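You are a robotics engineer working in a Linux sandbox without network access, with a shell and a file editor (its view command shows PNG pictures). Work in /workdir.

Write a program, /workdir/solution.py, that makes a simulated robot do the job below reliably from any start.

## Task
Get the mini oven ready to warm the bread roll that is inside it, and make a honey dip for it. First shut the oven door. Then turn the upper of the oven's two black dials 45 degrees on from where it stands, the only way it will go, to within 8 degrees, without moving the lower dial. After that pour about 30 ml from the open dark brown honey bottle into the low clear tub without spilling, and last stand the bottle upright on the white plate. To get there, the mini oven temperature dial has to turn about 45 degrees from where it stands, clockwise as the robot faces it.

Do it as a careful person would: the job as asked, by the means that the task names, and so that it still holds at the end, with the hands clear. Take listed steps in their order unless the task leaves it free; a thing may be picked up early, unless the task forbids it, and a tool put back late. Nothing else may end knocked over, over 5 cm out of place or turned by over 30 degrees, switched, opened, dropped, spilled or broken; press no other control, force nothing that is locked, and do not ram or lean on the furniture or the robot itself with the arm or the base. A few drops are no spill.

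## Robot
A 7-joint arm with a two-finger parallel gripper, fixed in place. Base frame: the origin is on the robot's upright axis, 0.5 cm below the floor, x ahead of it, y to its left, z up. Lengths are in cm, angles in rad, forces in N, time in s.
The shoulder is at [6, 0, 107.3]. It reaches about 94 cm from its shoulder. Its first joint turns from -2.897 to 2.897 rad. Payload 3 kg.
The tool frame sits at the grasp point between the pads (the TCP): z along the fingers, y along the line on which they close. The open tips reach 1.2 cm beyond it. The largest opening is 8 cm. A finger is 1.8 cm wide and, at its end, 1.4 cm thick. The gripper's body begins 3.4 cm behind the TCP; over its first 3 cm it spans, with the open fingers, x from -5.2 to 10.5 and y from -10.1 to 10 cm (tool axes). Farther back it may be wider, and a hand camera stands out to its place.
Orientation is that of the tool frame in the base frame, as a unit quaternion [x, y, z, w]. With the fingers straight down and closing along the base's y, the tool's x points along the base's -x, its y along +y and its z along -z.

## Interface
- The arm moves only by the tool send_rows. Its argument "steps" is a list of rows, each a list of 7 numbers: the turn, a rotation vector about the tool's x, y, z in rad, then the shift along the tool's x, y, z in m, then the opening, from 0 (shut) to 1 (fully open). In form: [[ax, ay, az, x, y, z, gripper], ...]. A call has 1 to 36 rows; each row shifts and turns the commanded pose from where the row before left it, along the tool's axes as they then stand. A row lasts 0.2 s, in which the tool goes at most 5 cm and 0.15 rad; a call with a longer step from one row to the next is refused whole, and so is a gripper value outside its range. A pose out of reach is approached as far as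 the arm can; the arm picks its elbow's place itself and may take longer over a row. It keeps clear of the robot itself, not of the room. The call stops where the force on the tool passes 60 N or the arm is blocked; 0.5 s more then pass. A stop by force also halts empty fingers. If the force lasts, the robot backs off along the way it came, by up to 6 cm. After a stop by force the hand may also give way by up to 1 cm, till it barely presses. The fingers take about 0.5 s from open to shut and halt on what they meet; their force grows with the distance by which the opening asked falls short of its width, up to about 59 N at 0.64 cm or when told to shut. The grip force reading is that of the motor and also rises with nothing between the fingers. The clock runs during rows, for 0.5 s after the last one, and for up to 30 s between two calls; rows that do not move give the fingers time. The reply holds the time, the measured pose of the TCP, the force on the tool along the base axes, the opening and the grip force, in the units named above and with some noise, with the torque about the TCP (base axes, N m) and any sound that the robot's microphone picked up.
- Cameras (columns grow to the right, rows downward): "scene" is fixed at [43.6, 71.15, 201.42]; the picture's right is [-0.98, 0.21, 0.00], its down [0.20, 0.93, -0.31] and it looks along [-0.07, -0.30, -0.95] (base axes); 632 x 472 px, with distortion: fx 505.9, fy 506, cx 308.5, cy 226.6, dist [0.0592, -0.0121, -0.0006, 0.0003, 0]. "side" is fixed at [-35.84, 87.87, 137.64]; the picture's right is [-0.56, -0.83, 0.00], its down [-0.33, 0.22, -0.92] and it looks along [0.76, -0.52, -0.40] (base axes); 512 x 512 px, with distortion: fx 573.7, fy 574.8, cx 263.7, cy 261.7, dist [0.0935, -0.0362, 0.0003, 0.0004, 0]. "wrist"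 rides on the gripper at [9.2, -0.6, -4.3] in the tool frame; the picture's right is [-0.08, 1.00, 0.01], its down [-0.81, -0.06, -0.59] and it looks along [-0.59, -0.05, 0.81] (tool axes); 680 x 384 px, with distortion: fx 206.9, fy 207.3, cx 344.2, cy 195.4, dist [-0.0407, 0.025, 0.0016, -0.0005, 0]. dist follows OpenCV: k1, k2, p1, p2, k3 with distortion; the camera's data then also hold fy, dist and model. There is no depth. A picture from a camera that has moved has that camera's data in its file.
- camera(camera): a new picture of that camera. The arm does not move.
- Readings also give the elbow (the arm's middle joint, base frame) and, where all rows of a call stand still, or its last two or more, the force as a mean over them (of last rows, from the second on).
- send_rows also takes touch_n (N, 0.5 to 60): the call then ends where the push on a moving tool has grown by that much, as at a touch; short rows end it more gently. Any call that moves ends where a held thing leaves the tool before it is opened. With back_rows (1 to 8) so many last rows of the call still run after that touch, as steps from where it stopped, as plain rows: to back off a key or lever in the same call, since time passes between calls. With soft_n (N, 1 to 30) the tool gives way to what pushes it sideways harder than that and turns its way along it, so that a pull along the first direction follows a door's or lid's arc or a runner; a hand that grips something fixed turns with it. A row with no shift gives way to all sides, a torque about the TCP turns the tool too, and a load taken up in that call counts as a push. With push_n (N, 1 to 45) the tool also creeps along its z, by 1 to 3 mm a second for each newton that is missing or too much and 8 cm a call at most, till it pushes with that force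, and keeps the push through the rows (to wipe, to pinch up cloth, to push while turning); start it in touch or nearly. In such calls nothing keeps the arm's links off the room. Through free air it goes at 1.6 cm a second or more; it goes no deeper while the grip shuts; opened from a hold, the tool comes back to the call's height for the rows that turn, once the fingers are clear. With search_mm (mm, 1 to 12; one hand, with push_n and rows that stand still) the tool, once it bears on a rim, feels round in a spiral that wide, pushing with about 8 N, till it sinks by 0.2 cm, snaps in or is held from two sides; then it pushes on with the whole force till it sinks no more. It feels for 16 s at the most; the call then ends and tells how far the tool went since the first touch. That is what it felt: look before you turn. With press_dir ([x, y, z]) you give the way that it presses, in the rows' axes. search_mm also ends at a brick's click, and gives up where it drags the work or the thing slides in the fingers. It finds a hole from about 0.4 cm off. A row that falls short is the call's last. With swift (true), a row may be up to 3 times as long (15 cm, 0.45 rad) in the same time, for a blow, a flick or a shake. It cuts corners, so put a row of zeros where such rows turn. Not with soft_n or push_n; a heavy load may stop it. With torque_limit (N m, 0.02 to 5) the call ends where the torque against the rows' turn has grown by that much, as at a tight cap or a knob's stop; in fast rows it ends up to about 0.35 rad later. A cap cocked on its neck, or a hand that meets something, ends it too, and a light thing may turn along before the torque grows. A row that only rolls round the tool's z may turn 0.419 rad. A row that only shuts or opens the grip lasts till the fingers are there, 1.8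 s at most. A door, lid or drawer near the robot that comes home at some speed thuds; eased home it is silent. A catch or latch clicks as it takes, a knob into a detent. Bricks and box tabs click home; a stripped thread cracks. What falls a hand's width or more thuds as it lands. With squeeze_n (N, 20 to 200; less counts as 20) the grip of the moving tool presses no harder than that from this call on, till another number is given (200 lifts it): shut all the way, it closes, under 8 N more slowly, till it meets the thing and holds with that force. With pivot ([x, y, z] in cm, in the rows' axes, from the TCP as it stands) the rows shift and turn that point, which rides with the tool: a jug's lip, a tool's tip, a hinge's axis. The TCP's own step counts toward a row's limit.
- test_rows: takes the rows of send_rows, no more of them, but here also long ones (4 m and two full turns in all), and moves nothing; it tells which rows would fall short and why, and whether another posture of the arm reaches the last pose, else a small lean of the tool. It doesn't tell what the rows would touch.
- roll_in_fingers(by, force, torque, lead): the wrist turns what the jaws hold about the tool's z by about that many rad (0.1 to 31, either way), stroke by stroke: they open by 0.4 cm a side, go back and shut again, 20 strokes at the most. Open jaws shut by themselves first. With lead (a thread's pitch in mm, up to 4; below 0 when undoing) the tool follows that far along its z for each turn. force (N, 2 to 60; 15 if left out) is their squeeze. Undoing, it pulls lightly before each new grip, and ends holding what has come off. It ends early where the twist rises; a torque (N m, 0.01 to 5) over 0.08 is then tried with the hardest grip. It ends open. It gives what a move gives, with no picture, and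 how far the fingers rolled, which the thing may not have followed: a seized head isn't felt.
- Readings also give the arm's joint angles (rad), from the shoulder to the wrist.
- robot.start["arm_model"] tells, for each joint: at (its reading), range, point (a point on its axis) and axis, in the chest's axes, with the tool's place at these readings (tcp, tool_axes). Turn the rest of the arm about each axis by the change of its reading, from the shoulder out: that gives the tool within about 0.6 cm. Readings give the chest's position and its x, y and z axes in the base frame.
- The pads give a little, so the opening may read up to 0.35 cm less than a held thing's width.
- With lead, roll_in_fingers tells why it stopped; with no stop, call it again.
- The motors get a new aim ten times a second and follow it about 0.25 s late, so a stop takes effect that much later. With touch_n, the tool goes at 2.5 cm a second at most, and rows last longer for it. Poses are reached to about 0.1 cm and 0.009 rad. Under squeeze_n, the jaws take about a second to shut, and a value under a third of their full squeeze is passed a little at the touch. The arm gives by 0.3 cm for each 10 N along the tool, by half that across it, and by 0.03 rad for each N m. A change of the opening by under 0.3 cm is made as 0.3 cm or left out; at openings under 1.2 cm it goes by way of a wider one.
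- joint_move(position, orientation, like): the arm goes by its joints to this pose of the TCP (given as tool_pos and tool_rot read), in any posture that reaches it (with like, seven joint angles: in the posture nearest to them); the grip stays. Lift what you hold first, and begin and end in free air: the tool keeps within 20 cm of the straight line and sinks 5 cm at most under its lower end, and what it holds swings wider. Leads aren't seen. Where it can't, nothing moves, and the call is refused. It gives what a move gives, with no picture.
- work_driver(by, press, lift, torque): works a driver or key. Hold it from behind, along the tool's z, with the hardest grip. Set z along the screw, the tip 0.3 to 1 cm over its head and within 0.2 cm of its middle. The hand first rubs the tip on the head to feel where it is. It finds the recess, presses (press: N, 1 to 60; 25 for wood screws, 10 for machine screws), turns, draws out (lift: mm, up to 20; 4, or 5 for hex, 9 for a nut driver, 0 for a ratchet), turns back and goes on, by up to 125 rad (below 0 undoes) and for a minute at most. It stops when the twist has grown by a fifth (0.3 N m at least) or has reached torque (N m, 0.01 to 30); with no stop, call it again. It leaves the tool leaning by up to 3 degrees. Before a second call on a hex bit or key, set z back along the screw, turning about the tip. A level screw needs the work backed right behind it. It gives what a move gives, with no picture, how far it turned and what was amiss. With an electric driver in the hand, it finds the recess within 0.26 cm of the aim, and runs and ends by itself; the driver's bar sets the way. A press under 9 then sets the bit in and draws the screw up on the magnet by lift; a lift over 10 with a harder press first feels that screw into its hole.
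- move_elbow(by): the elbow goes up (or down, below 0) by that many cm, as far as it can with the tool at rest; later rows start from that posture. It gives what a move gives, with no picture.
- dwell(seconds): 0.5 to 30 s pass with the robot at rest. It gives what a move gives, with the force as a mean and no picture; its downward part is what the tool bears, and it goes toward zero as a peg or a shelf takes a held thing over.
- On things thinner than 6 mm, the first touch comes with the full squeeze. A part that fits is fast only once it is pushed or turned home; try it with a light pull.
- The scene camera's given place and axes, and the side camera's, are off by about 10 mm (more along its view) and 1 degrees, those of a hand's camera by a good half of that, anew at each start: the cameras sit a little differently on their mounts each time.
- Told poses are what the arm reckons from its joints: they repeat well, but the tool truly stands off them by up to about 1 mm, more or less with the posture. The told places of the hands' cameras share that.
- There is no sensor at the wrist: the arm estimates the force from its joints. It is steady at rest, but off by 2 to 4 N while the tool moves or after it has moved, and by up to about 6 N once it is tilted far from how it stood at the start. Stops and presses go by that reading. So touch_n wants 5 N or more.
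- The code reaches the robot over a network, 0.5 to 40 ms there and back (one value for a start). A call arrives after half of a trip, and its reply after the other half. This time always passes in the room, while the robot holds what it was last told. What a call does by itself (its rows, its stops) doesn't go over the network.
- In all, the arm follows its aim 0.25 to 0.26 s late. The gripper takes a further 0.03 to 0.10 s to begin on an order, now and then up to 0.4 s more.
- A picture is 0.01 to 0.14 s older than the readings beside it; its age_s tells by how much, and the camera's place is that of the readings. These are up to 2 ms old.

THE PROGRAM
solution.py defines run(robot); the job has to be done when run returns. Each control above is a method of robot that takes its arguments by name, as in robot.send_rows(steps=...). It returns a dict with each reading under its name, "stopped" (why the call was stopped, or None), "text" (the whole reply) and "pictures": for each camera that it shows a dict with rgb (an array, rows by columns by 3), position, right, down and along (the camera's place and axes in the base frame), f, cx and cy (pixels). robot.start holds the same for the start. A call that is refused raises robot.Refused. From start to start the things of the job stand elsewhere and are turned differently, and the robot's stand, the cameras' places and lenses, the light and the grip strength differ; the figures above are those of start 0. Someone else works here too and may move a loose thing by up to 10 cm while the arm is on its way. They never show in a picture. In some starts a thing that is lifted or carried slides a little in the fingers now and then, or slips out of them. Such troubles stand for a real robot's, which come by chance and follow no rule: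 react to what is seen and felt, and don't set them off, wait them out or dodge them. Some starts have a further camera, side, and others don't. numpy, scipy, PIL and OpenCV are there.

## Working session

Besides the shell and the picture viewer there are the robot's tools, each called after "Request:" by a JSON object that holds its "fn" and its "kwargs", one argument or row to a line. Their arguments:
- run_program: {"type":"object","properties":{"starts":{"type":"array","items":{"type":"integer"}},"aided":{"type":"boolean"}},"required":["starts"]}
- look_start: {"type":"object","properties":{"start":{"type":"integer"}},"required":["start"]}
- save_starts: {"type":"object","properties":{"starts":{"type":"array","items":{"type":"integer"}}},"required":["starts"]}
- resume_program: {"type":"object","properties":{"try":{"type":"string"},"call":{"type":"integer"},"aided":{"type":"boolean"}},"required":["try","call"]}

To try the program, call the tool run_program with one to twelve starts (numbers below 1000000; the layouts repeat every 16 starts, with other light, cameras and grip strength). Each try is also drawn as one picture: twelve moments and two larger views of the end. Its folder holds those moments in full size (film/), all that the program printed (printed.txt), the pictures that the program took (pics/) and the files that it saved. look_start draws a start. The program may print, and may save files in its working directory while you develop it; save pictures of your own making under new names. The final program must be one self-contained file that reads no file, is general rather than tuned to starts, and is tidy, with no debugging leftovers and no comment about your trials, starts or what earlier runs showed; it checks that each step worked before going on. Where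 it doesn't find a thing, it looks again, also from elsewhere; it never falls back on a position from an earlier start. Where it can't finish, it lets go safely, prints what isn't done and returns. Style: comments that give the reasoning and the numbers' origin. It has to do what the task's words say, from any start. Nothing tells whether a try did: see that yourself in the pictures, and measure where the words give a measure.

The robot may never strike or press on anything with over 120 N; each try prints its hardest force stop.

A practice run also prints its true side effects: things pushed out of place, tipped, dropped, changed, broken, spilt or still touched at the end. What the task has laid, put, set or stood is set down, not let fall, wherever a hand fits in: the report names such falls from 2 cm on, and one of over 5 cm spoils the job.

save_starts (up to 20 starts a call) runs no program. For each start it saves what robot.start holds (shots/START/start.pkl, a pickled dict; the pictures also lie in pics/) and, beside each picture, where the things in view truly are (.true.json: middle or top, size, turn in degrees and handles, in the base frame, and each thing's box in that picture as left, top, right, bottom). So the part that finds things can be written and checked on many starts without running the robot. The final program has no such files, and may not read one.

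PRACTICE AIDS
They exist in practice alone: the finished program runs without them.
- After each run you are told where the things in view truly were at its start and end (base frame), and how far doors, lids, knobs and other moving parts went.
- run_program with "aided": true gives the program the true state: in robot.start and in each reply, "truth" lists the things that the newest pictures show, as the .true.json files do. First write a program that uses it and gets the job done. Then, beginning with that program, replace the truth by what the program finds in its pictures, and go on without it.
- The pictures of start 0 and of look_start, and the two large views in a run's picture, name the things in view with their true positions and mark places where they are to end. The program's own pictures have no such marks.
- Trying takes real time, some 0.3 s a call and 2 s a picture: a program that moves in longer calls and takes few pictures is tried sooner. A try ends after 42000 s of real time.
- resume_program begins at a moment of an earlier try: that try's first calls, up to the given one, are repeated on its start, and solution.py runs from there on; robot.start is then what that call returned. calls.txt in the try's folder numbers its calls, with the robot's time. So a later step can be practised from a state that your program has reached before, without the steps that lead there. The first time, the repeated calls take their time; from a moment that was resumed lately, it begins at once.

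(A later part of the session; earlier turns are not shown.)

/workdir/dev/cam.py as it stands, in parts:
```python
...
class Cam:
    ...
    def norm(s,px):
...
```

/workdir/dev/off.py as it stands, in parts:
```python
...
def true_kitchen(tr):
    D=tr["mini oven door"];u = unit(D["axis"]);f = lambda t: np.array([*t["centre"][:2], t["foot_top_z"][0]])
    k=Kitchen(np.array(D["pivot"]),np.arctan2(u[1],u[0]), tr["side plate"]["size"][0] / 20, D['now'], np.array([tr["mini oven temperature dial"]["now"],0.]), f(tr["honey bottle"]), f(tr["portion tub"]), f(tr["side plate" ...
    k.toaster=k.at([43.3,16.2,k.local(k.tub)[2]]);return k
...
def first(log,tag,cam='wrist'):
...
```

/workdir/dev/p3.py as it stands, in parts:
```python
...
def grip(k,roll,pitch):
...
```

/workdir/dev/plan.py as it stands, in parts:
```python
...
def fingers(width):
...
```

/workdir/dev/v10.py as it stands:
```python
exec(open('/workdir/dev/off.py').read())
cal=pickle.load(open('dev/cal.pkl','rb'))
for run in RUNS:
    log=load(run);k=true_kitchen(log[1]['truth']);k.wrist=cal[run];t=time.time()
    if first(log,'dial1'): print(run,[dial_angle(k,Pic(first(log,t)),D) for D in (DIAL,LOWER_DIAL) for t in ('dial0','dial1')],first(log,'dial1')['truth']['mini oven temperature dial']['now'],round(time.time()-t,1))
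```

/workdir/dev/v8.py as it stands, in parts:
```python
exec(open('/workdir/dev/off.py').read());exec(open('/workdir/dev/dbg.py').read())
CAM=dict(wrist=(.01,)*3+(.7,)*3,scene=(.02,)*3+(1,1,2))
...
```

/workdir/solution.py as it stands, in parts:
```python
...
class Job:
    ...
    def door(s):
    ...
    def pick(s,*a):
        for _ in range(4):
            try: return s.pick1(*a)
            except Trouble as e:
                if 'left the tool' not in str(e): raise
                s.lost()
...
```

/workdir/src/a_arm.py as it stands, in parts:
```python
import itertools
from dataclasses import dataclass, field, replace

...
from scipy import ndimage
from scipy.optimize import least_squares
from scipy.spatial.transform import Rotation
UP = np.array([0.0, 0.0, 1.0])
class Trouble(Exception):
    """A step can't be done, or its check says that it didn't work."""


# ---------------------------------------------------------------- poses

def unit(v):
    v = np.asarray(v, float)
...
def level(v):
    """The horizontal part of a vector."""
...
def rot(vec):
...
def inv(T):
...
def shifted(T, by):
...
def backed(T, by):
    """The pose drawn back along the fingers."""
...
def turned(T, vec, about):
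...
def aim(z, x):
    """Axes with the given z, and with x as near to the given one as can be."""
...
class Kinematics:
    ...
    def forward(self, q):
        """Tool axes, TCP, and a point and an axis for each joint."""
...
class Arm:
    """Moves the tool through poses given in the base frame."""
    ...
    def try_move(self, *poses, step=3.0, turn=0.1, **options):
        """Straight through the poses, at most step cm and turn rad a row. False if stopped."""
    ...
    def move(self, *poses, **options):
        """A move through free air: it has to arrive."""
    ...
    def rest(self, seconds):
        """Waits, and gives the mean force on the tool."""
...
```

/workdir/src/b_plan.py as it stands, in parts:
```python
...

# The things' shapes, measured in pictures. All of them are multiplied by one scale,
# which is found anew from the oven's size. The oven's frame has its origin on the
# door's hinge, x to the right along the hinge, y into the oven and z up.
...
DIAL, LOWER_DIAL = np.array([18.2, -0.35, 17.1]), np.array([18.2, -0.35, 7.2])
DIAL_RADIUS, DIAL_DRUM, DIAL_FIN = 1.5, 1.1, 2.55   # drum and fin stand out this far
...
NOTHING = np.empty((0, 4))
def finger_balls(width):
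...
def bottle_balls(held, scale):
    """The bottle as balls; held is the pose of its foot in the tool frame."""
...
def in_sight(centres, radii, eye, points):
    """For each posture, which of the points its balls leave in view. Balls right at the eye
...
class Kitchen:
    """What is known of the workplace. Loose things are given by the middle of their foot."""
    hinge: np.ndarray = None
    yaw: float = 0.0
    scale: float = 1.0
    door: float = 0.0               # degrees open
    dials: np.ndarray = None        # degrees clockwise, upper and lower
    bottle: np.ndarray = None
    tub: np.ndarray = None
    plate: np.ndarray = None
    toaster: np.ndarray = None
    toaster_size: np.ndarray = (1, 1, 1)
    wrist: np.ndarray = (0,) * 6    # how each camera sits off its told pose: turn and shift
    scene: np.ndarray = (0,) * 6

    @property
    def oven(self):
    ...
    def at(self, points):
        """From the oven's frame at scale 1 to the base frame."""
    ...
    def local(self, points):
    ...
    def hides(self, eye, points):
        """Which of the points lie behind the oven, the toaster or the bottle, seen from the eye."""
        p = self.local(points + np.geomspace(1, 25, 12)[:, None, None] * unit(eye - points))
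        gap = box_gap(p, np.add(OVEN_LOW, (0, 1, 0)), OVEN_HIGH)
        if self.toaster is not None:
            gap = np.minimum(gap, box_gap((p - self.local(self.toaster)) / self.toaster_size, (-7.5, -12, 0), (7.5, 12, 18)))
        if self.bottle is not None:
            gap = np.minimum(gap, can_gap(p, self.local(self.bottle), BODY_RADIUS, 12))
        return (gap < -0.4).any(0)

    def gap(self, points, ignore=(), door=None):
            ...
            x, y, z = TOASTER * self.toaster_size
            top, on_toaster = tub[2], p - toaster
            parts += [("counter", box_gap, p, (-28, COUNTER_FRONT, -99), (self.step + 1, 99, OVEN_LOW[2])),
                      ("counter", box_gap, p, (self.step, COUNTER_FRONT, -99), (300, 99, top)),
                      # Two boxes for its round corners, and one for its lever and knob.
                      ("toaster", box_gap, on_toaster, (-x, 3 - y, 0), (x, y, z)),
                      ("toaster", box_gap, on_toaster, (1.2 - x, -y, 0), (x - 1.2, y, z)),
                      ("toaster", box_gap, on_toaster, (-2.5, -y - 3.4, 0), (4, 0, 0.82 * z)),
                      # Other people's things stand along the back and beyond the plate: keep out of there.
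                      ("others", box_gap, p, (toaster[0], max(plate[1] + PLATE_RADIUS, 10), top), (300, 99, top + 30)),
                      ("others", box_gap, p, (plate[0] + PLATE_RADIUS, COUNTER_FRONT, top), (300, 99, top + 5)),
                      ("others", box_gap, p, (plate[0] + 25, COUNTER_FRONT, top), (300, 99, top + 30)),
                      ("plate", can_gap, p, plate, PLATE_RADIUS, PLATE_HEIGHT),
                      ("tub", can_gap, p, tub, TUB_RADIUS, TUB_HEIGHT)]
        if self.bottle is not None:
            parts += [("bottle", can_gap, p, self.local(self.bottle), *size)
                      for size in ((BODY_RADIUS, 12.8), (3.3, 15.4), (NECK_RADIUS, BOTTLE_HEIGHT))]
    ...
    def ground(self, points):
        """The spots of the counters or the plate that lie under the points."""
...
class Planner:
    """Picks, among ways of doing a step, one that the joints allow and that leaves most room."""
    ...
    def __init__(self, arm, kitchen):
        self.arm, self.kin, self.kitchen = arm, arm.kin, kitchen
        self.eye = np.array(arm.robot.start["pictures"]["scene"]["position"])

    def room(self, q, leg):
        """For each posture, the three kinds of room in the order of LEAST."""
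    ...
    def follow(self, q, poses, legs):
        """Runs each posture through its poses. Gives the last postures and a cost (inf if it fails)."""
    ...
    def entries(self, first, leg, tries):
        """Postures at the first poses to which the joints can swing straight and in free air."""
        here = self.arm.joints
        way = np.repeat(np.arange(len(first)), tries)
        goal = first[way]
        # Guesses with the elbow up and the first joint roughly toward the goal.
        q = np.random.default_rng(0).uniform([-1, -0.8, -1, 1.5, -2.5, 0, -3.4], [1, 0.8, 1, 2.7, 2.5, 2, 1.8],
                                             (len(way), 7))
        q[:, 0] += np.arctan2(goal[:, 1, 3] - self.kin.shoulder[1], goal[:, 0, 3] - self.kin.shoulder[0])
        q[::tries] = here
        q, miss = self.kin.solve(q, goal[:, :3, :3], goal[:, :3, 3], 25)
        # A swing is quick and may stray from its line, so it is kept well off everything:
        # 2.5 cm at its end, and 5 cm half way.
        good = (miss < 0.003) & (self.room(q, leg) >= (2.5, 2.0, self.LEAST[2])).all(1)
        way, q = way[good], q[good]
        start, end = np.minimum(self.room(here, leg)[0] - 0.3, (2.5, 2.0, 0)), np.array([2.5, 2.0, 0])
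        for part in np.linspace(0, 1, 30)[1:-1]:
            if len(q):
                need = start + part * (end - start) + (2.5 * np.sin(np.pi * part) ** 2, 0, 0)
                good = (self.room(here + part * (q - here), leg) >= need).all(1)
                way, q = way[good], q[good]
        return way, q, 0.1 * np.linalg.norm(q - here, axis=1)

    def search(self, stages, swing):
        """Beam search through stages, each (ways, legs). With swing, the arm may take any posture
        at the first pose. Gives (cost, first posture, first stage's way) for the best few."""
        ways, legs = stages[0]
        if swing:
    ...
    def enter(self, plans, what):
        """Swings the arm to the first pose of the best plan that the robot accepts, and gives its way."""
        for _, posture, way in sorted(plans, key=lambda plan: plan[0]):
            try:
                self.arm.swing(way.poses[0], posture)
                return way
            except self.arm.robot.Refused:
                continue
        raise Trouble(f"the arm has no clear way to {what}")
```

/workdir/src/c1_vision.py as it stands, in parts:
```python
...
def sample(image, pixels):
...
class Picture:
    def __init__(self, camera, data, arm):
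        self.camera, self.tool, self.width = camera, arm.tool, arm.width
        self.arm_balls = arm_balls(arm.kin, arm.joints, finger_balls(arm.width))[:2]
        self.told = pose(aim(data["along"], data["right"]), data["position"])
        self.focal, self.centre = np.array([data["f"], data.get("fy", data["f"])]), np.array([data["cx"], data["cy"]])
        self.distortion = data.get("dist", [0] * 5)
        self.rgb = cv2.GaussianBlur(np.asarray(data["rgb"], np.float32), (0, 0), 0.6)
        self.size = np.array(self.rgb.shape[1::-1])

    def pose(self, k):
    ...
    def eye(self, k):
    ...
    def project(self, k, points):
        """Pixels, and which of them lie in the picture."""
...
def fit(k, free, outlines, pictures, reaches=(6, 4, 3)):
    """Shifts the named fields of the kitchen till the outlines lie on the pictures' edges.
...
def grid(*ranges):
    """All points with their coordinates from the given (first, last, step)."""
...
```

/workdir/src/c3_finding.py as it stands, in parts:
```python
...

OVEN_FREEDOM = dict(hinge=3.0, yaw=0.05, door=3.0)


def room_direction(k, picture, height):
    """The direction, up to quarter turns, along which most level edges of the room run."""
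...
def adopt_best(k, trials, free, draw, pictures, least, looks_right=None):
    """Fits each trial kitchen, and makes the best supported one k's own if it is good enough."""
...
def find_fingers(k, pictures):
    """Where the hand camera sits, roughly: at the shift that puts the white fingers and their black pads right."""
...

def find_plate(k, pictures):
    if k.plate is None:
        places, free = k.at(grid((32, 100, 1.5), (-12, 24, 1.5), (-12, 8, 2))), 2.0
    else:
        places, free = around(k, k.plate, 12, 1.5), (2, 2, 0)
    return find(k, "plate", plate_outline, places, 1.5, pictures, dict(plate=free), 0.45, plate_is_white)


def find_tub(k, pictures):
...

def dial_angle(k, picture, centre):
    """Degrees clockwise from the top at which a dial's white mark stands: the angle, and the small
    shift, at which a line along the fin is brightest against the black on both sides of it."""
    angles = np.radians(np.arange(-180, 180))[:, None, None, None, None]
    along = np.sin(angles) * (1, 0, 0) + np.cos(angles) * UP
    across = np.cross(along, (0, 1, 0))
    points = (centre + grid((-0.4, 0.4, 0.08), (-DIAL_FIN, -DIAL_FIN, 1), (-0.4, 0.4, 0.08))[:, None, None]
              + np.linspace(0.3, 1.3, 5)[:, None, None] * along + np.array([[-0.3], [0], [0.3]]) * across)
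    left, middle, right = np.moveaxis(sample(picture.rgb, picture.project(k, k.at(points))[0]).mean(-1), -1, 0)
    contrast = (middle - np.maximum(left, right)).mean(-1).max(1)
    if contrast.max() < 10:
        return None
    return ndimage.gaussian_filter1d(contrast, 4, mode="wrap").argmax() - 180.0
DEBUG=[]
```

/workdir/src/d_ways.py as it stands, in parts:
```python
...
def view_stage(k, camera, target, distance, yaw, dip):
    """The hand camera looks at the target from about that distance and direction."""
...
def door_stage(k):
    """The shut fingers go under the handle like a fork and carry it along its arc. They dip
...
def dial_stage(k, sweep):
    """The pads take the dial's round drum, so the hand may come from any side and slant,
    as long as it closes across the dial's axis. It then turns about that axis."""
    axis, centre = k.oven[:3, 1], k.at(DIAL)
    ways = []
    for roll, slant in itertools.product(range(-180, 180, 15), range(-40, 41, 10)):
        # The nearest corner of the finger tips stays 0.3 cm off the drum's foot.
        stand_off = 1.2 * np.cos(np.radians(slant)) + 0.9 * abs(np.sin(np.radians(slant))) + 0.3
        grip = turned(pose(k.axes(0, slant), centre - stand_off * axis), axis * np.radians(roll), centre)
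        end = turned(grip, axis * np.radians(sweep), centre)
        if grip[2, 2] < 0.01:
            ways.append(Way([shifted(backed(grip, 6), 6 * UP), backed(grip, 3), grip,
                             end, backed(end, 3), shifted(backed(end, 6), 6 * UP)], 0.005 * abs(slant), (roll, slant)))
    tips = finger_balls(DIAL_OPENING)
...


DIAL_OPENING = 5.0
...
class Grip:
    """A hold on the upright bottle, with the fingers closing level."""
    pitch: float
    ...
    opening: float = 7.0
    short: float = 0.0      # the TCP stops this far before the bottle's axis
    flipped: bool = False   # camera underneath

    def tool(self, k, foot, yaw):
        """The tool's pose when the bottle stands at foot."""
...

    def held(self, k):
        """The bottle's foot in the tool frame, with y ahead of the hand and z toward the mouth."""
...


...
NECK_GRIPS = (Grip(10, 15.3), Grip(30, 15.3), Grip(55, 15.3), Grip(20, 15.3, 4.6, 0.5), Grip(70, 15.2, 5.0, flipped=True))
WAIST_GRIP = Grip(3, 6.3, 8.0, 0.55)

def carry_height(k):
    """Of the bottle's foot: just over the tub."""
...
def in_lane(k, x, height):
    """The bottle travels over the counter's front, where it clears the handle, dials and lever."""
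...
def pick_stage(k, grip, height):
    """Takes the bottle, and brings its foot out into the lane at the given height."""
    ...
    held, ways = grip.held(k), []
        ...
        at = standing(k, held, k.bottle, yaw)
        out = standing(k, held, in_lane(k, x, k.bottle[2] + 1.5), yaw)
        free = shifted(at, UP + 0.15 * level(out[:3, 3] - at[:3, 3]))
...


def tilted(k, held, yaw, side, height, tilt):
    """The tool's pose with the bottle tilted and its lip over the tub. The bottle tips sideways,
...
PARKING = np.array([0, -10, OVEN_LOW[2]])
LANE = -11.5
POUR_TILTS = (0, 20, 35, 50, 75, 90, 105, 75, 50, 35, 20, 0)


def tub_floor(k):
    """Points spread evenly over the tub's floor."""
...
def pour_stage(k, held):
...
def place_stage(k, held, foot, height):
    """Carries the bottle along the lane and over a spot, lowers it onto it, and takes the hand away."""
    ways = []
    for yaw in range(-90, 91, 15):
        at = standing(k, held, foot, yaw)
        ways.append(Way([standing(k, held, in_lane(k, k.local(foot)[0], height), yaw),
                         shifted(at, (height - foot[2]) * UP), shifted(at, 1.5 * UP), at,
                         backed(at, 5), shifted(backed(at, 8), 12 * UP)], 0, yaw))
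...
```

```bash
cd /workdir && python - <<'EOF'
s=open('src/c3_finding.py').read()
a=s.index("def dial_angle")
s=s[:a]+'''def dial_angle(k, picture, centre):
    """Degrees clockwise from the top at which a dial's mark stands, or None if it can't be made out.
    The dial is only some 30 pixels wide, so it is drawn finely (drum, fin, white mark), blurred like
    the picture, and turned and shifted till the drawing explains the picture best."""
    fine, half = 8, int(3.2 * picture.focal[0] / np.linalg.norm(picture.eye(k) - k.at(centre)))
    pixel, inside = picture.project(k, k.at(centre - (0, DIAL_DRUM, 0)))
    corner = np.round(pixel) - half
    seen = sample(picture.rgb, corner + grid(*[(0, 2 * half - 1, 1)] * 2)).mean(1)
    round_part = [(DIAL_RADIUS * np.cos(a), y, DIAL_RADIUS * np.sin(a)) for a in np.arange(32) / 5 for y in (0, -DIAL_DRUM)]
    fin = list(itertools.product((-0.37, 0.37), (-DIAL_DRUM, -DIAL_FIN), (-1.42, 1.42)))
    mark = list(itertools.product((-0.13, 0.13), (-DIAL_FIN,), (0.25, 1.4)))

    def unexplained(x):
        layers = np.zeros((2, 2 * half * fine, 2 * half * fine), np.float32)
        for layer, part in ((0, round_part), (0, fin), (1, mark)):
            pixels = picture.project(k, k.at(centre + part @ rot([0, x[0], 0]).T))[0] - corner + 10 * x[1:]
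            cv2.fillConvexPoly(layers[layer], cv2.convexHull(np.int32((pixels + 0.5) * fine)), 1)
        drawn = [cv2.GaussianBlur(cv2.resize(layer, (2 * half,) * 2, interpolation=cv2.INTER_AREA), (0, 0), 1.1)
                 for layer in layers]
        basis = np.column_stack([np.ones(len(seen)), grid(*[(0, 2 * half - 1, 1)] * 2)] + [d.ravel() for d in drawn])
        return np.var(seen - basis @ np.linalg.lstsq(basis, seen, rcond=None)[0]) / (np.var(seen) + 1e-6)

    rough = min(grid((-np.pi, np.pi, 0.2), (-0.2, 0.2, 0.2), (-0.2, 0.2, 0.2)), key=unexplained)
    best = minimize(unexplained, rough, method="Nelder-Mead",
                    options=dict(initial_simplex=np.vstack([rough, rough + 0.1 * np.eye(3)]), xatol=0.003))
    DEBUG.append(best.fun)
    return np.degrees(best.x[0]) if inside and best.fun < 0.35 else None
DEBUG=[]
'''
open('src/c3_finding.py','w').write(s)
s=open('src/a_arm.py').read().replace("import least_squares","import minimize");open('src/a_arm.py','w').write(s)
s=open('dev/v10.py').read().replace("print(run,[dial","print(run,np.array([dial").replace("'dial1')],","'dial1')]).round(1),np.array(DEBUG[-4:]),");open('dev/v10.py','w').write(s)
EOF
python dev/v10.py
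```

```text
010_start1 [ 0.1 48.6  0.4  0.7] [0.17 0.17 0.13 0.12] 45.6 1.0
010_start3 [ 2.5 47.4  2.9  2.2] [0.14 0.13 0.16 0.17] 44.4 1.0
010_start7 [-0.2 48.1 -2.8 -0.6] [0.16 0.14 0.17 0.17] 45.2 0.9
011_start2 [ 1.4 47.   0.9  2. ] [0.19 0.17 0.13 0.13] 44.8 1.0
011_start4 [ 1.1 46.5  1.1 -0.4] [0.12 0.15 0.16 0.11] 44.7 1.0
011_start5 [ 1.5 48.8  0.4  1.2] [0.19 0.2  0.15 0.13] 45.4 0.9
011_start6 [ 0.4 47.3 -2.5 -1.3] [0.16 0.21 0.17 0.2 ] 45.1 1.0
011_start8 [-0.1 46.2 -0.5 -0.6] [0.15 0.2  0.15 0.15] 44.4 1.1
011_start9 [ 1.5 46.8  0.7  1. ] [0.17 0.17 0.13 0.12] 45.5 1.0
011_start10 [ 0.6 45.6  0.7  0.8] [0.18 0.18 0.15 0.14] 44.5 1.1
011_start13 [ 0.4 46.9 -1.4 -1.4] [0.21 0.22 0.19 0.16] 45.3 1.2
011_start14 [ 0.5 46.8  0.9 -1.6] [0.23 0.23 0.16 0.16] 45.1 0.9
011_start15 [-0.6 46.1 -0.7 -1. ] [0.26 0.22 0.26 0.23] 44.8 1.1
```

```bash
cd /workdir && python - <<'EOF'
s=open('src/b_plan.py').read()
s=s.replace("    dials: np.ndarray = None        # degrees clockwise, upper and lower\n","")
a=s.index("        # A swing is quick");b=s.index("        return way, q, 0.1")
s=s[:a]+'''        # A swing is quick and may stray from its line, so it is kept well off everything:
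        # 2.5 cm at its end, and 5 cm half way. It also keeps inside joint_move's own limits
        # (20 cm aside, 5 cm down), so that the robot has no cause to take another way.
        end = np.array([2.5, 2.0, 0])
        start = np.minimum(self.room(here, leg)[0] - 0.3, end)
        good = (miss < 0.003) & (self.room(q, leg) >= np.maximum(end, self.LEAST)).all(1)
        way, q, origin = way[good], q[good], self.arm.tool[:3, 3]
        for part in np.linspace(0, 1, 30)[1:-1]:
            if len(q):
                between = here + part * (q - here)
                line, gone = first[way, :3, 3] - origin + 1e-6, self.kin.forward(between)[1] - origin
                need = start + part * (end - start) + (2.5 * np.sin(np.pi * part) ** 2, 0, 0)
                good = ((self.room(between, leg) >= need).all(1) & (gone[:, 2] > np.minimum(line[:, 2], 0) - 4)
                        & (np.linalg.norm(np.cross(gone, unit(line)), axis=1) < 18))
                way, q = way[good], q[good]
'''+s[b:]
open('src/b_plan.py','w').write(s)
s=open('dev/off.py').read().replace('''np.array([tr["mini oven temperature dial"]["now"],0.]), ''','');open('dev/off.py','w').write(s)
s=open('src/c1_vision.py').read()
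s=s.replace("def __init__(self, camera, data, arm):","def __init__(self, camera, data, arm, load=NOTHING):").replace("finger_balls(arm.width))[:2]","np.vstack([finger_balls(arm.width), load]))[:2]")
open('src/c1_vision.py','w').write(s)
s=open('src/c3_finding.py').read()
s=s.replace('''def find_plate(''','''def find_door(k, pictures):
    return adopt_best(k, [replace(k, door=angle) for angle in range(0, 91, 4)], dict(door=2), door_outline, pictures, 0.4)


def find_plate(''')
s=s.replace("OVEN_FREEDOM = dict(hinge=3.0, yaw=0.05, door=3.0)\n","OVEN_FREEDOM = dict(hinge=3.0, yaw=0.05, door=3.0)\n# The cameras are told to be about 1 cm and 1 degree off, the hand's by half of that.\nCAMERA_FREEDOM = dict(wrist=(0.01, 0.01, 0.01, 0.7, 0.7, 0.7), scene=(0.02, 0.02, 0.02, 2, 2, 3))\n")
open('src/c3_finding.py','w').write(s)
s=open('src/d_ways.py').read()
s=s.replace("shifted(at, (height - foot[2]) * UP), shifted(at, 1.5 * UP), at,","shifted(at, (height - foot[2]) * UP), shifted(at, HOVER * UP), at,").replace("LANE = -11.5\n","LANE = -11.5\nHOVER = 2.2\n").replace("k.bottle[2] + 1.5), yaw)","k.bottle[2] + HOVER), yaw)")
s=s.replace("in_lane(k, k.local(foot)[0], height), yaw)","in_lane(k, stop, height), yaw)")
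s=s.replace('''and takes the hand away."""
    ways = []''','''and takes the hand away.
    It leaves the lane a little before the plate, so that it doesn't hide the plate from there."""
    stop, ways = min(k.local(foot)[0], k.local(k.plate)[0] - 12), []''')
open('src/d_ways.py','w').write(s)
EOF
cat > src/e_task.py <<'EOF'


# ---------------------------------------------------------------- the job

DIAL_TURN = 45
TRIES = 5


class Job:
    def __init__(self, robot):
        self.robot, self.arm, self.k = robot, Arm(robot), Kitchen()
        self.planner = Planner(self.arm, self.k)
        told = robot.start["pictures"]["wrist"]
        self.camera = inv(self.arm.tool) @ pose(aim(told["along"], told["right"]), told["position"])
        self.held = None        # while the bottle is held: its foot in the tool frame
        self.parked = None      # where the hand stood it, as long as it is known to be there still

    # ------------------------------------------------------------ looking

    def picture(self, camera):
        load = NOTHING if self.held is None else bottle_balls(self.held, self.k.scale)
        return Picture(camera, self.robot.camera(camera=camera)["pictures"][camera], self.arm, load)

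    def look(self):
        return [self.picture("wrist"), self.picture("scene")]

    def face(self, target, distance, yaw, dip):
        stage = view_stage(self.k, self.camera, target, distance, yaw, dip)
        self.planner.enter(self.planner.search([stage], True), "a place to look from")

    def seek(self, finder, what, target, pictures=None):
        """Runs a finder on the pictures, or on new ones; if it fails, looks again from other sides."""
        if finder(self.k, pictures or self.look()):
            return
        for view in ((35, 0, 55), (40, -35, 45), (40, 35, 45), (50, 0, 70)):
            self.face(target, *view)
            if finder(self.k, self.look()):
                return
        raise Trouble(f"{what} isn't to be seen")

    def find_bottle(self):
        self.seek(find_bottle, "the upright honey bottle", self.k.bottle + 8 * UP)
        if self.parked is not None and np.linalg.norm(level(self.k.bottle - self.parked)) < 0.6:
            self.k.bottle = self.parked     # the hand knows it better than the cameras
        else:
            self.parked = None

    def spot_oven(self):
        """If the arm may be what hides the oven, it draws in and turns aside, high over everything."""
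        arm, shoulder = self.arm, self.arm.kin.shoulder
        for _ in range(4):
            if spot_oven(self.k, self.picture("scene"), shoulder):
                return
            drawn_in = pose(arm.tool[:3, :3], shoulder + 35 * unit(level(arm.tool[:3, 3] - shoulder)) + 28 * UP)
            arm.move(drawn_in, turned(drawn_in, -0.4 * UP, shoulder))
        raise Trouble("the oven isn't to be seen")

    def survey(self):
        """Finds all the things. Since their shapes and the fingers' places are known, views from
        several sides also tell how the cameras really sit, which takes the error from 1 cm to 0.2."""
        k = self.k
        self.arm.jaws(8)
        self.spot_oven()
        self.face(k.at([8, -5, 8]), 50, 0, 50)
        pictures, rough = self.look(), k.hinge
        find_fingers(k, pictures[:1])
        self.seek(find_oven, "the oven", k.at([8, -5, 8]), pictures[:1])
        k.scene = np.r_[0, 0, 0, (k.hinge - rough) @ pictures[1].told[:3, :3]]
        for target, view in (([0, -5, 8], (38, -20, 42)), ([45, -3, 0], (42, 20, 52)), ([45, -3, 0], (42, -25, 50))):
            self.face(k.at(target), *view)
            pictures.append(self.picture("wrist"))
        free, outlines = dict(OVEN_FREEDOM, scale=0.03, **CAMERA_FREEDOM), [oven_with_door, finger_outline]
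        fit(k, free, outlines, pictures, (8, 6, 4, 3))
        self.seek(find_plate, "the white plate", k.at([60, 0, 0]), pictures)
        self.seek(find_tub, "the tub", k.at([45, -5, 0]), pictures)
        self.seek(find_toaster, "the toaster, which the hand has to pass,", k.at([45, 5, 5]), pictures)
        self.seek(find_bottle, "the honey bottle", k.at([20, -5, 5]), pictures)
        self.face(k.tub, 30, -10, 55)
        pictures.append(self.picture("wrist"))
        fit(k, dict(free, plate=1, tub=1, bottle=1), outlines + [plate_outline, tub_outline, bottle_outline], pictures)
        k.bottle = k.ground(k.bottle)

    def approach(self, choices, what):
        """Swings to the start of the best of several chains of stages, and gives its first way.
        If there is no straight swing, it goes by a place high in front of the oven."""
        plans = [plan for stages in choices for plan in self.planner.search(stages, True)]
        if not plans:
            self.face(self.k.at([20, -5, 8]), 42, 0, 65)
            plans = [plan for stages in choices for plan in self.planner.search(stages, True)]
        return self.planner.enter(plans, what)

    def onward(self, stage, what):
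        """The best way of doing a stage from the arm's present posture."""
        plans = self.planner.search([stage], False)
        if not plans:
            raise Trouble(f"the arm has no clear way to {what}")
        return plans[0][2]

    # ------------------------------------------------------------ the oven

    def shut_door(self):
        arm, k = self.arm, self.k
        for _ in range(TRIES):
            arm.jaws(0)
            _, out, below, *arc, away, up = self.approach([[door_stage(k)]], "the oven door").poses
            arm.move(out, below)
            if arm.try_move(*arc, step=1.3):
                arm.try_move(shifted(arc[-1], k.oven[:3, 1]), step=0.3, touch_n=15)     # home, into its catch
                arm.move(away, up)
            else:
                arm.move(shifted(arm.tool, -7 * k.oven[:3, 1]))
            arm.jaws(8)
            self.face(k.at([8, 0, 12]), 32, 0, 42)
            self.seek(find_door, "the oven door", k.at([0, -5, 10]))
            if k.door < 2:
                k.door = 0.0
                return
        raise Trouble("the door doesn't stay shut")

    def read_dial(self):
        for view in ((20, 0, 30), (17, -15, 25), (22, 15, 35)):
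            self.face(self.k.at(DIAL), *view)
            angle = dial_angle(self.k, self.picture("wrist"), DIAL)
            if angle is not None:
                return angle
        raise Trouble("the dial's mark isn't to be seen")

    def turn_dial(self):
        """The bottle stands in the hand's way, and has to come out of its corner for pouring anyway,
        so it is first moved in front of the shut door."""
        arm, k = self.arm, self.k
        self.park()
        before, left = self.read_dial(), DIAL_TURN
        for _ in range(TRIES):
            arm.jaws(DIAL_OPENING)
            _, near, grip, end, *leave = self.approach([[dial_stage(k, left)]], "the dial").poses
            arm.move(near)
            arm.move(grip, step=0.5)
            arm.jaws(0, squeeze=30)
            if not (abs(arm.width - 2 * DIAL_RADIUS * k.scale) < 0.5 and arm.try_move(end, turn=0.05)):
                leave = [backed(arm.tool, 3), shifted(backed(arm.tool, 6), 6 * UP)]
            arm.jaws(DIAL_OPENING)
            arm.move(*leave)
            arm.jaws(8)
            # The reading is good to about 3 degrees, so 5 more keeps within the 8 allowed.
            left = (before + DIAL_TURN - self.read_dial() + 180) % 360 - 180
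            if abs(left) < 5:
                return
        raise Trouble("the dial doesn't follow the hand")

    # ------------------------------------------------------------ the bottle

    def carry(self, *poses, **options):
        """A move with the bottle in the hand."""
        width = self.arm.width
        arrived = self.arm.try_move(*poses, **options)
        if "left the tool" in (self.arm.reply["stopped"] or "") or self.arm.width < width - 1:
            self.let_go()
            raise Slipped("the bottle keeps slipping out of the fingers")
        if not arrived:
            raise Trouble(f"the arm was stopped with the bottle ({self.arm.reply['stopped']})")

    def let_go(self):
        """Opens the hand and takes it away from the bottle, back before up."""
        arm = self.arm
        if self.held is not None:
            self.k.bottle, self.held = self.k.ground((arm.tool @ self.held)[:3, 3]), None
        arm.jaws(8)
        arm.move(backed(arm.tool, 6), shifted(backed(arm.tool, 8), 8 * UP), step=1.5)

    def pick(self, grips, height, later):
        """Takes the bottle in one of the grips, such that the stage given by later can follow.
        False if the bottle was elsewhere than thought or the jaws didn't get it."""
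        arm, k = self.arm, self.k
        planned = k.bottle
        way = self.approach([[pick_stage(k, grip, height), later(grip.held(k))] for grip in grips], "the bottle")
        (high, near, _, *lift), (grip, yaw) = way.poses, way.detail
        self.find_bottle()
        if np.linalg.norm(k.bottle - planned) > 0.6:
            return False
        arm.jaws(grip.opening)
        arm.move(near)
        at = grip.tool(k, k.bottle, yaw)
        if bottle_is_there(k, self.look()):
            # If the pads catch the collar the jaws stay too wide: then they try a little higher.
            for higher in (0, 0.35, 0.7):
                arm.move(shifted(at, higher * UP), step=0.5)
                arm.jaws(0, squeeze=20)
                if abs(arm.width - grip.width * k.scale) < 0.3:
                    arm.jaws(0)
                    self.held, self.parked = inv(arm.tool) @ at @ grip.held(k), None
                    self.carry(*(shifted(T, higher * UP) for T in lift), step=1.5)
                    return True
                arm.jaws(grip.opening)
        arm.move(near, high, step=1.5)
        arm.jaws(8)
        self.parked = None
        self.find_bottle()
        return False

    def set_down(self, way):
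        """The bottle may have slid down in the fingers, so the last stretch goes by touch."""
        arm, k = self.arm, self.k
        *over, at, back, up = way.poses
        self.carry(*over, step=2)
        if arm.try_move(shifted(at, -1.5 * UP), step=0.15, touch_n=8):
            raise Trouble("the bottle found nothing to stand on")
        k.bottle, self.held = k.ground((arm.tool @ self.held)[:3, 3]), None
        arm.jaws(min(arm.width + 2, 8))
        arm.move(shifted(back, arm.tool[:3, 3] - at[:3, 3]), up, step=2)
        arm.jaws(8)

    def park(self):
        """Stands the bottle in front of the door. The jaws centre it as they do so, which gives
        its place closely enough for the tight grip on its waist."""
        k = self.k
        for _ in range(2 * TRIES):
            self.find_bottle()
            if self.parked is not None:
                return
            spot = k.at(PARKING)
            height = spot[2] + HOVER if k.local(k.bottle)[0] < k.step else carry_height(k)
            with suppress(Slipped):
                if self.pick(NECK_GRIPS, height, lambda held: place_stage(k, held, spot, height)):
                    self.set_down(self.onward(place_stage(k, self.held, spot, height), "set the bottle down"))
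                    self.parked = k.bottle
        raise Trouble("the bottle can't be got hold of")

    def put_back(self):
        k = self.k
        self.set_down(self.onward(place_stage(k, self.held, k.at(PARKING), carry_height(k)), "set the bottle down"))

    def check_counter(self):
        """The tub and the plate may have been moved since they were last seen."""
        k = self.k
        self.face(k.tub, 32, -25, 50)
        pictures = self.look()
        self.seek(find_plate, "the white plate", k.plate, pictures)
        self.seek(find_tub, "the tub", k.tub, pictures)

    def pour_honey(self):
        k = self.k
        for _ in range(TRIES):
            self.check_counter()
            self.face(k.bottle + 10 * UP, 30, 0, 50)
            self.park()
            with suppress(Slipped):
                if self.pick([WAIST_GRIP], carry_height(k), lambda held: pour_stage(k, held)):
                    self.pour()
                    self.put_back()
            if self.poured:
                return
        raise Trouble("the bottle can't be brought over the tub")

    poured = False

    def stand_on_plate(self):
        """A level hand can't get down onto the plate, so the bottle goes there by its neck."""
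        k = self.k

        def onto_plate(held):
            return place_stage(k, held, k.ground(k.plate), carry_height(k))

        self.find_bottle()
        for _ in range(2 * TRIES):
            self.check_counter()
            with suppress(Slipped):
                if self.pick(NECK_GRIPS, carry_height(k), onto_plate):
                    self.carry(self.onward(onto_plate(self.held), "the plate").poses[0], step=2)
                    if find_plate(k, self.look()):
                        self.set_down(self.onward(onto_plate(self.held), "the plate"))
                    else:
                        self.put_back()
            self.face(k.bottle + 6 * UP, 35, -15, 50)
            self.seek(find_plate, "the white plate", k.plate)
            self.find_bottle()
            if np.linalg.norm(level(k.bottle - k.plate)) < 2.5:
                return
        raise Trouble("the bottle doesn't come to stand on the plate")

    def give_up(self):
        """Leaves the bottle standing and the hand open."""
        with suppress(Trouble, self.robot.Refused):
            if self.held is not None:
                self.put_back()
            self.arm.jaws(8)


def run(robot):
    job = Job(robot)
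    steps = [("find the things", job.survey), ("shut the oven door", job.shut_door),
             ("turn the upper dial", job.turn_dial), ("pour the honey", job.pour_honey),
             ("stand the bottle on the plate", job.stand_on_plate)]
    for done, (_, step) in enumerate(steps):
        try:
            step()
        except (Trouble, robot.Refused) as trouble:
            job.give_up()
            print(f"Stopped: {trouble}. Not done: {', '.join(name for name, _ in steps[done:])}.")
            return
EOF
python - <<'EOF'
s=open('/workdir/src/a_arm.py').read()
s=s.replace('''didn't work."""
''','''didn't work."""


class Slipped(Trouble):
    """The bottle has left the fingers."""
''',1);open('/workdir/src/a_arm.py','w').write(s)
s=open('/workdir/src/d_ways.py').read()
s=s.replace("    flipped: bool = False   # camera underneath\n","    flipped: bool = False   # camera underneath\n    width: float = 3.17     # what the shut jaws read\n").replace("Grip(3, 6.3, 8.0, 0.55)","Grip(3, 6.3, 8.0, 0.55, width=6.9)")
open('/workdir/src/d_ways.py','w').write(s)
s=open('/workdir/src/c3_finding.py').read()
s=s.replace('''def dial_angle(''','''def bottle_is_there(k, pictures):
    """A last look from close by, where the hand hides much of it: it fails if the bottle shows elsewhere."""
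    now = replace(k)
    return not find_bottle(now, pictures) or np.linalg.norm(now.bottle - k.bottle) < 1


def dial_angle(''');open('/workdir/src/c3_finding.py','w').write(s)
EOF
cat > dev/hook.py <<'EOF'


import pickle
np.set_printoptions(precision=2, suppress=True, linewidth=200)
Base=Job;base_run=run;OUT=open('dev.txt','w')
def note(*a): print(*a,file=OUT,flush=True)
def foot(t): return np.array([*t["centre"][:2], t["foot_top_z"][0]])
class Job(Base):
    def __init__(s,robot):
        global J;J=s
        Base.__init__(s,robot);s.log=[];s.tr={};s.tag='';s.truth(robot.start)
        sw=s.arm.swing
        def swing(g,q):
            t=s.arm.reply['time'];q0=s.arm.joints;sw(g,q);note('  swing dev %.2f len %.2f t %.1f'%(np.abs(s.arm.joints-q).max(),np.abs(q0-q).max(),s.arm.reply['time']-t))
        s.arm.swing=swing
        jw=s.arm.jaws
        def jaws(w,squeeze=200):
            jw(w,squeeze)
            if w==0: note('  jaws',s.arm.width,'/s %.2f'%(s.arm.width/s.k.scale),s.arm.reply['grip_force'],s.arm.reply['force'])
        s.arm.jaws=jaws
    def truth(s,r):
        for t in r.get('truth') or []:
            o=s.tr.get(t['name'])
            if t['name']=='side plate' and o and np.linalg.norm(np.subtract(t['centre'],o['centre']))>13: continue
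            s.tr[t['name']]=t
    def picture(s,c):
        import sys
        load = NOTHING if s.held is None else bottle_balls(s.held, s.k.scale)
        r=s.robot.camera(camera=c);s.truth(r);f=sys._getframe(1);tag=[]
        while f.f_code.co_name!='run': tag.append(f.f_code.co_name);f=f.f_back
        s.log.append(dict(tag=s.tag or '.'.join(t for t in tag[::-1] if t not in('look','seek')),cam=c,tool=s.arm.tool,width=s.arm.width,joints=s.arm.joints,truth=dict(s.tr),time=s.arm.reply['time'],held=s.held,force=s.arm.reply.get('mean force'),k=dict(vars(s.k))))
        return Picture(c,r["pictures"][c],s.arm,load)
    def approach(s,c,what):
        w=Base.approach(s,c,what);note('approach',what,w.detail,s.arm.reply['time']);return w
    def onward(s,c,what):
        w=Base.onward(s,c,what);note('onward',what,w.detail);return w
    def let_go(s):
        print('SLIP',s.arm.reply['time'],s.arm.reply['stopped'],s.arm.width,s.k.local((s.arm.tool@s.held)[:3,3]));Base.let_go(s)
def wrap(name,field,true):
    f=globals()[name]
    def g(k,ps):
        r=f(k,ps);_,sc,tr=DEBUG[-1];DEBUG.clear();t=J.tr.get(true);v=getattr(k,field)
        other=max([a for a,b in zip(sc,tr) if not r or np.linalg.norm(getattr(b,field)-v)>1],default=0)
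        e=(10*(v-foot(t))@k.oven[:3,:3]).round() if t and r else np.round(v,1) if field=='door' else ''
        note(name,len(J.log),r,'%.2f/%.2f'%(max(sc,default=0),other),k.local(v).round(1) if r and field!='door' else '',e)
        if not r: print('MISS',name,len(J.log))
        return r
    globals()[name]=g
for a in (('find_bottle','bottle','honey bottle'),('find_tub','tub','portion tub'),('find_plate','plate','side plate'),('find_door','door',''),('find_toaster','toaster',''),('find_oven','hinge','')): wrap(*a)
_da=dial_angle
def dial_angle(k,p,c):
    r=_da(k,p,c);t=J.tr.get('mini oven door');e=''
    if t: u=unit(t['axis']);e=(10*(k.at(DIAL)-t['pivot']-np.column_stack([u,np.cross(UP,u),UP])@[18.1,-.35,17.05]*J.tr['side plate']['size'][0]/20)@k.oven[:3,:3]).round()
    note('dial',r,DEBUG[-1],e);return r
def run(robot):
    try: base_run(robot)
    finally: pickle.dump(J.log,open('log.pkl','wb'))
EOF
cat > dev/cal_pour.py <<'EOF'
def pour(s):
    arm,k=s.arm,s.k
    w=s.onward(pour_stage(k,s.held),'pour');T=lambda a:tilted(k,s.held,*w.detail,a)
    s.tag='ref';p=s.picture('scene');seen=replace(k);find_tub(seen,[p])
    col=lambda p:np.log(sample(p.rgb,p.project(k,tub_floor(seen))[0])+2)@(0,1,-1)
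    ref=np.median(col(p))
    def amount(tag):
        s.tag=tag;p=s.picture('scene');s.log[-1]['k']=dict(vars(seen));v=in_sight(*p.arm_balls,p.eye(k),tub_floor(k))[0];return np.mean((col(p)-ref>.2)[v])
    s.carry(*w.poses[:5],step=2);amount('tilt50');s.carry(T(65),T(75),step=2);s.carry(T(81),turn=.03);a=81;V=0;full=0
    while a<105 and full<2:
        a+=.5 if not full else 1;s.carry(T(a));f=[];A=[];i=0
        while i<(12 if V>.03 else 3):
            f.append(arm.rest(.5)[2]);i+=1
            if (V>.03 and (i<8 or i==12)) or i==3 or f[-1]-f[0]>.05: V=amount(f'rest {a} {i}');A.append(V)
        (print if V>.03 else note)(a,*(100*(np.array(f)-f[0])).round().astype(int),'|',*(100*np.array(A)).round().astype(int),f[0])
        full+=V>.95
    s.carry(T(75),T(65),turn=.13);arm.rest(3);amount('settled');s.tag=''
    s.carry(*w.poses[-5:],step=1.5);s.poured=True
Job.pour=pour
def stand(s):
    s.find_bottle()
    for v in ((20,-20,75),(20,-45,12)):
        with suppress(Trouble): s.face(s.k.tub,*v);s.tag='end';s.picture('wrist');s.tag=''
    Base.stand_on_plate(s)
Job.stand_on_plate=stand
EOF
cat src/*.py dev/hook.py dev/cal_pour.py > solution.py; python -m pyflakes solution.py 2>/dev/null | head; sed -i 's/^from dataclasses/from contextlib import suppress\nfrom dataclasses/' src/a_arm.py; cat src/*.py dev/hook.py dev/cal_pour.py > solution.py
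```

```text
(no output)
```

Request:
{"fn": "run_program", "kwargs": {
  "starts": [0],
  "aided": true
}}

```text
start 0: the program ran to its end; ended at 445 s after 499 calls; force stops 0; side effects: none; picture: runs/013_start0/film.png
truly, at the start (base frame, cm): mini oven door middle [15.4, 68.9, 88.3], turned to 88.0 degrees (shut 0.0, open 88.0); mini oven temperature dial middle [39.1, 60.8, 105.3], turned to 0.0 degrees (shut 0.0, open 270.0); honey bottle middle [38.0, 50.1, 94.7], turned 160.0 degrees; portion tub middle [48.5, 38.9, 92.7], turned -37.0 degrees; side plate middle [76.9, 29.2, 90.7], turned 52.0 degrees
truly, at the end (base frame, cm): mini oven door middle [24.1, 77.7, 100.3], turned to -0.0 degrees (shut 0.0, open 88.0); mini oven temperature dial middle [39.1, 60.8, 105.3], turned to 44.3 degrees (shut 0.0, open 270.0); honey bottle middle [76.9, 29.1, 99.4], turned 136.0 degrees; portion tub middle [48.5, 38.9, 92.7], turned -37.0 degrees; side plate middle [76.9, 29.2, 90.7], turned 52.0 degrees; toaster browning dial middle [61.6, 42.6, 93.6], turned to 100.0 degrees (shut 0.0, open 250.0); toaster cancel button middle [57.6, 47.1, 93.6], slid to -0.0 (shut 0.0, open 0.2); slice of bread middle [91.3, 9.8, 91.0]; toaster lever middle [67.7, 53.1, 102.6], slid to -0.0 (shut 0.0, open 7.8); side plate middle [91.2, 9.8, 90.7], turned 135.0 degrees; toaster middle [70.1, 55.5, 99.4], turned -45.0 degrees; jug cap middle [97.0, -8.9, 109.9], turned 121.0 degrees
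truly, parts that move: mini oven door turns from 0 (shut) to 88 (open) degrees: 88 at the start, -0 to 88 on the way, -0 at the end; mini oven temperature dial turns from 0 (shut) to 270 (open) degrees: 0 at the start, 0 to 44.3 on the way, 44.3 at the end; mini oven timer dial turns from 0 (shut) to 270 (open) degrees: -0 at the start, -0 to -0 on the way, -0 at the end; toaster browning dial turns from 0 (shut) to 250 (open) degrees: 100 at the start, 100 to 100 on the way, 100 at the end; toaster cancel button slides from 0 (shut) to 2 (open) mm: -0 at the start, -0 to -0 on the way, -0 at the end; toaster lever slides from 0 (shut) to 78 (open) mm: -0 at the start, -0 to -0 on the way, -0 at the end; kitchen timer dial turns from 0 (shut) to 355 (open) degrees: 0 at the start, 0 to 0 on the way, 0 at the end
87.5 0 10 21 21 23 23 24 22 21 20 20 23 | 45 66 67 67 67 67 67 67 67 67 67 -2.6
88.0 0 -1 0 5 5 4 4 3 4 2 1 -1 | 67 67 67 67 67 67 67 67 -2.1
88.5 0 13 23 23 22 24 24 23 23 23 22 22 | 67 67 67 67 67 67 67 67 67 67 67 67 -2.68
89.0 0 -1 0 -1 0 -2 -3 -2 -5 -5 -7 -7 | 67 67 67 67 67 67 67 67 -2.87
89.5 0 -1 1 0 0 -2 -5 -4 -5 -7 -6 -4 | 67 67 67 67 67 67 67 67 -1.98
90.0 0 -1 1 3 5 1 1 0 2 1 2 0 | 67 67 67 67 67 67 67 67 -1.36
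90.5 0 0 -1 -1 -1 -1 0 0 -2 -1 -1 -2 | 67 67 67 67 67 67 67 67 -2.34
91.0 0 0 -2 -2 -1 -2 -4 -7 -6 -5 -8 -11 | 67 67 67 67 67 67 67 67 -3.85
91.5 0 -1 -3 -2 -1 -1 -1 1 2 0 -1 0 | 67 67 67 67 67 67 67 67 -1.95
92.0 0 3 2 2 2 1 -1 -4 -1 0 0 0 | 67 67 67 67 67 67 67 67 -2.36
92.5 0 -2 -1 2 2 4 6 7 6 5 6 4 | 67 67 67 67 67 67 67 67 67 67 67 67 -1.86
93.0 0 2 3 4 6 4 6 8 7 6 5 3 | 67 67 67 67 67 67 67 67 67 67 67 67 -1.2
93.5 0 23 45 64 71 71 73 72 72 73 74 72 | 85 100 100 100 100 100 100 100 100 100 100 100 -2.19
94.5 0 16 21 19 20 21 20 20 19 19 18 21 | 100 100 100 100 100 100 100 100 100 100 100 100 -1.09
```

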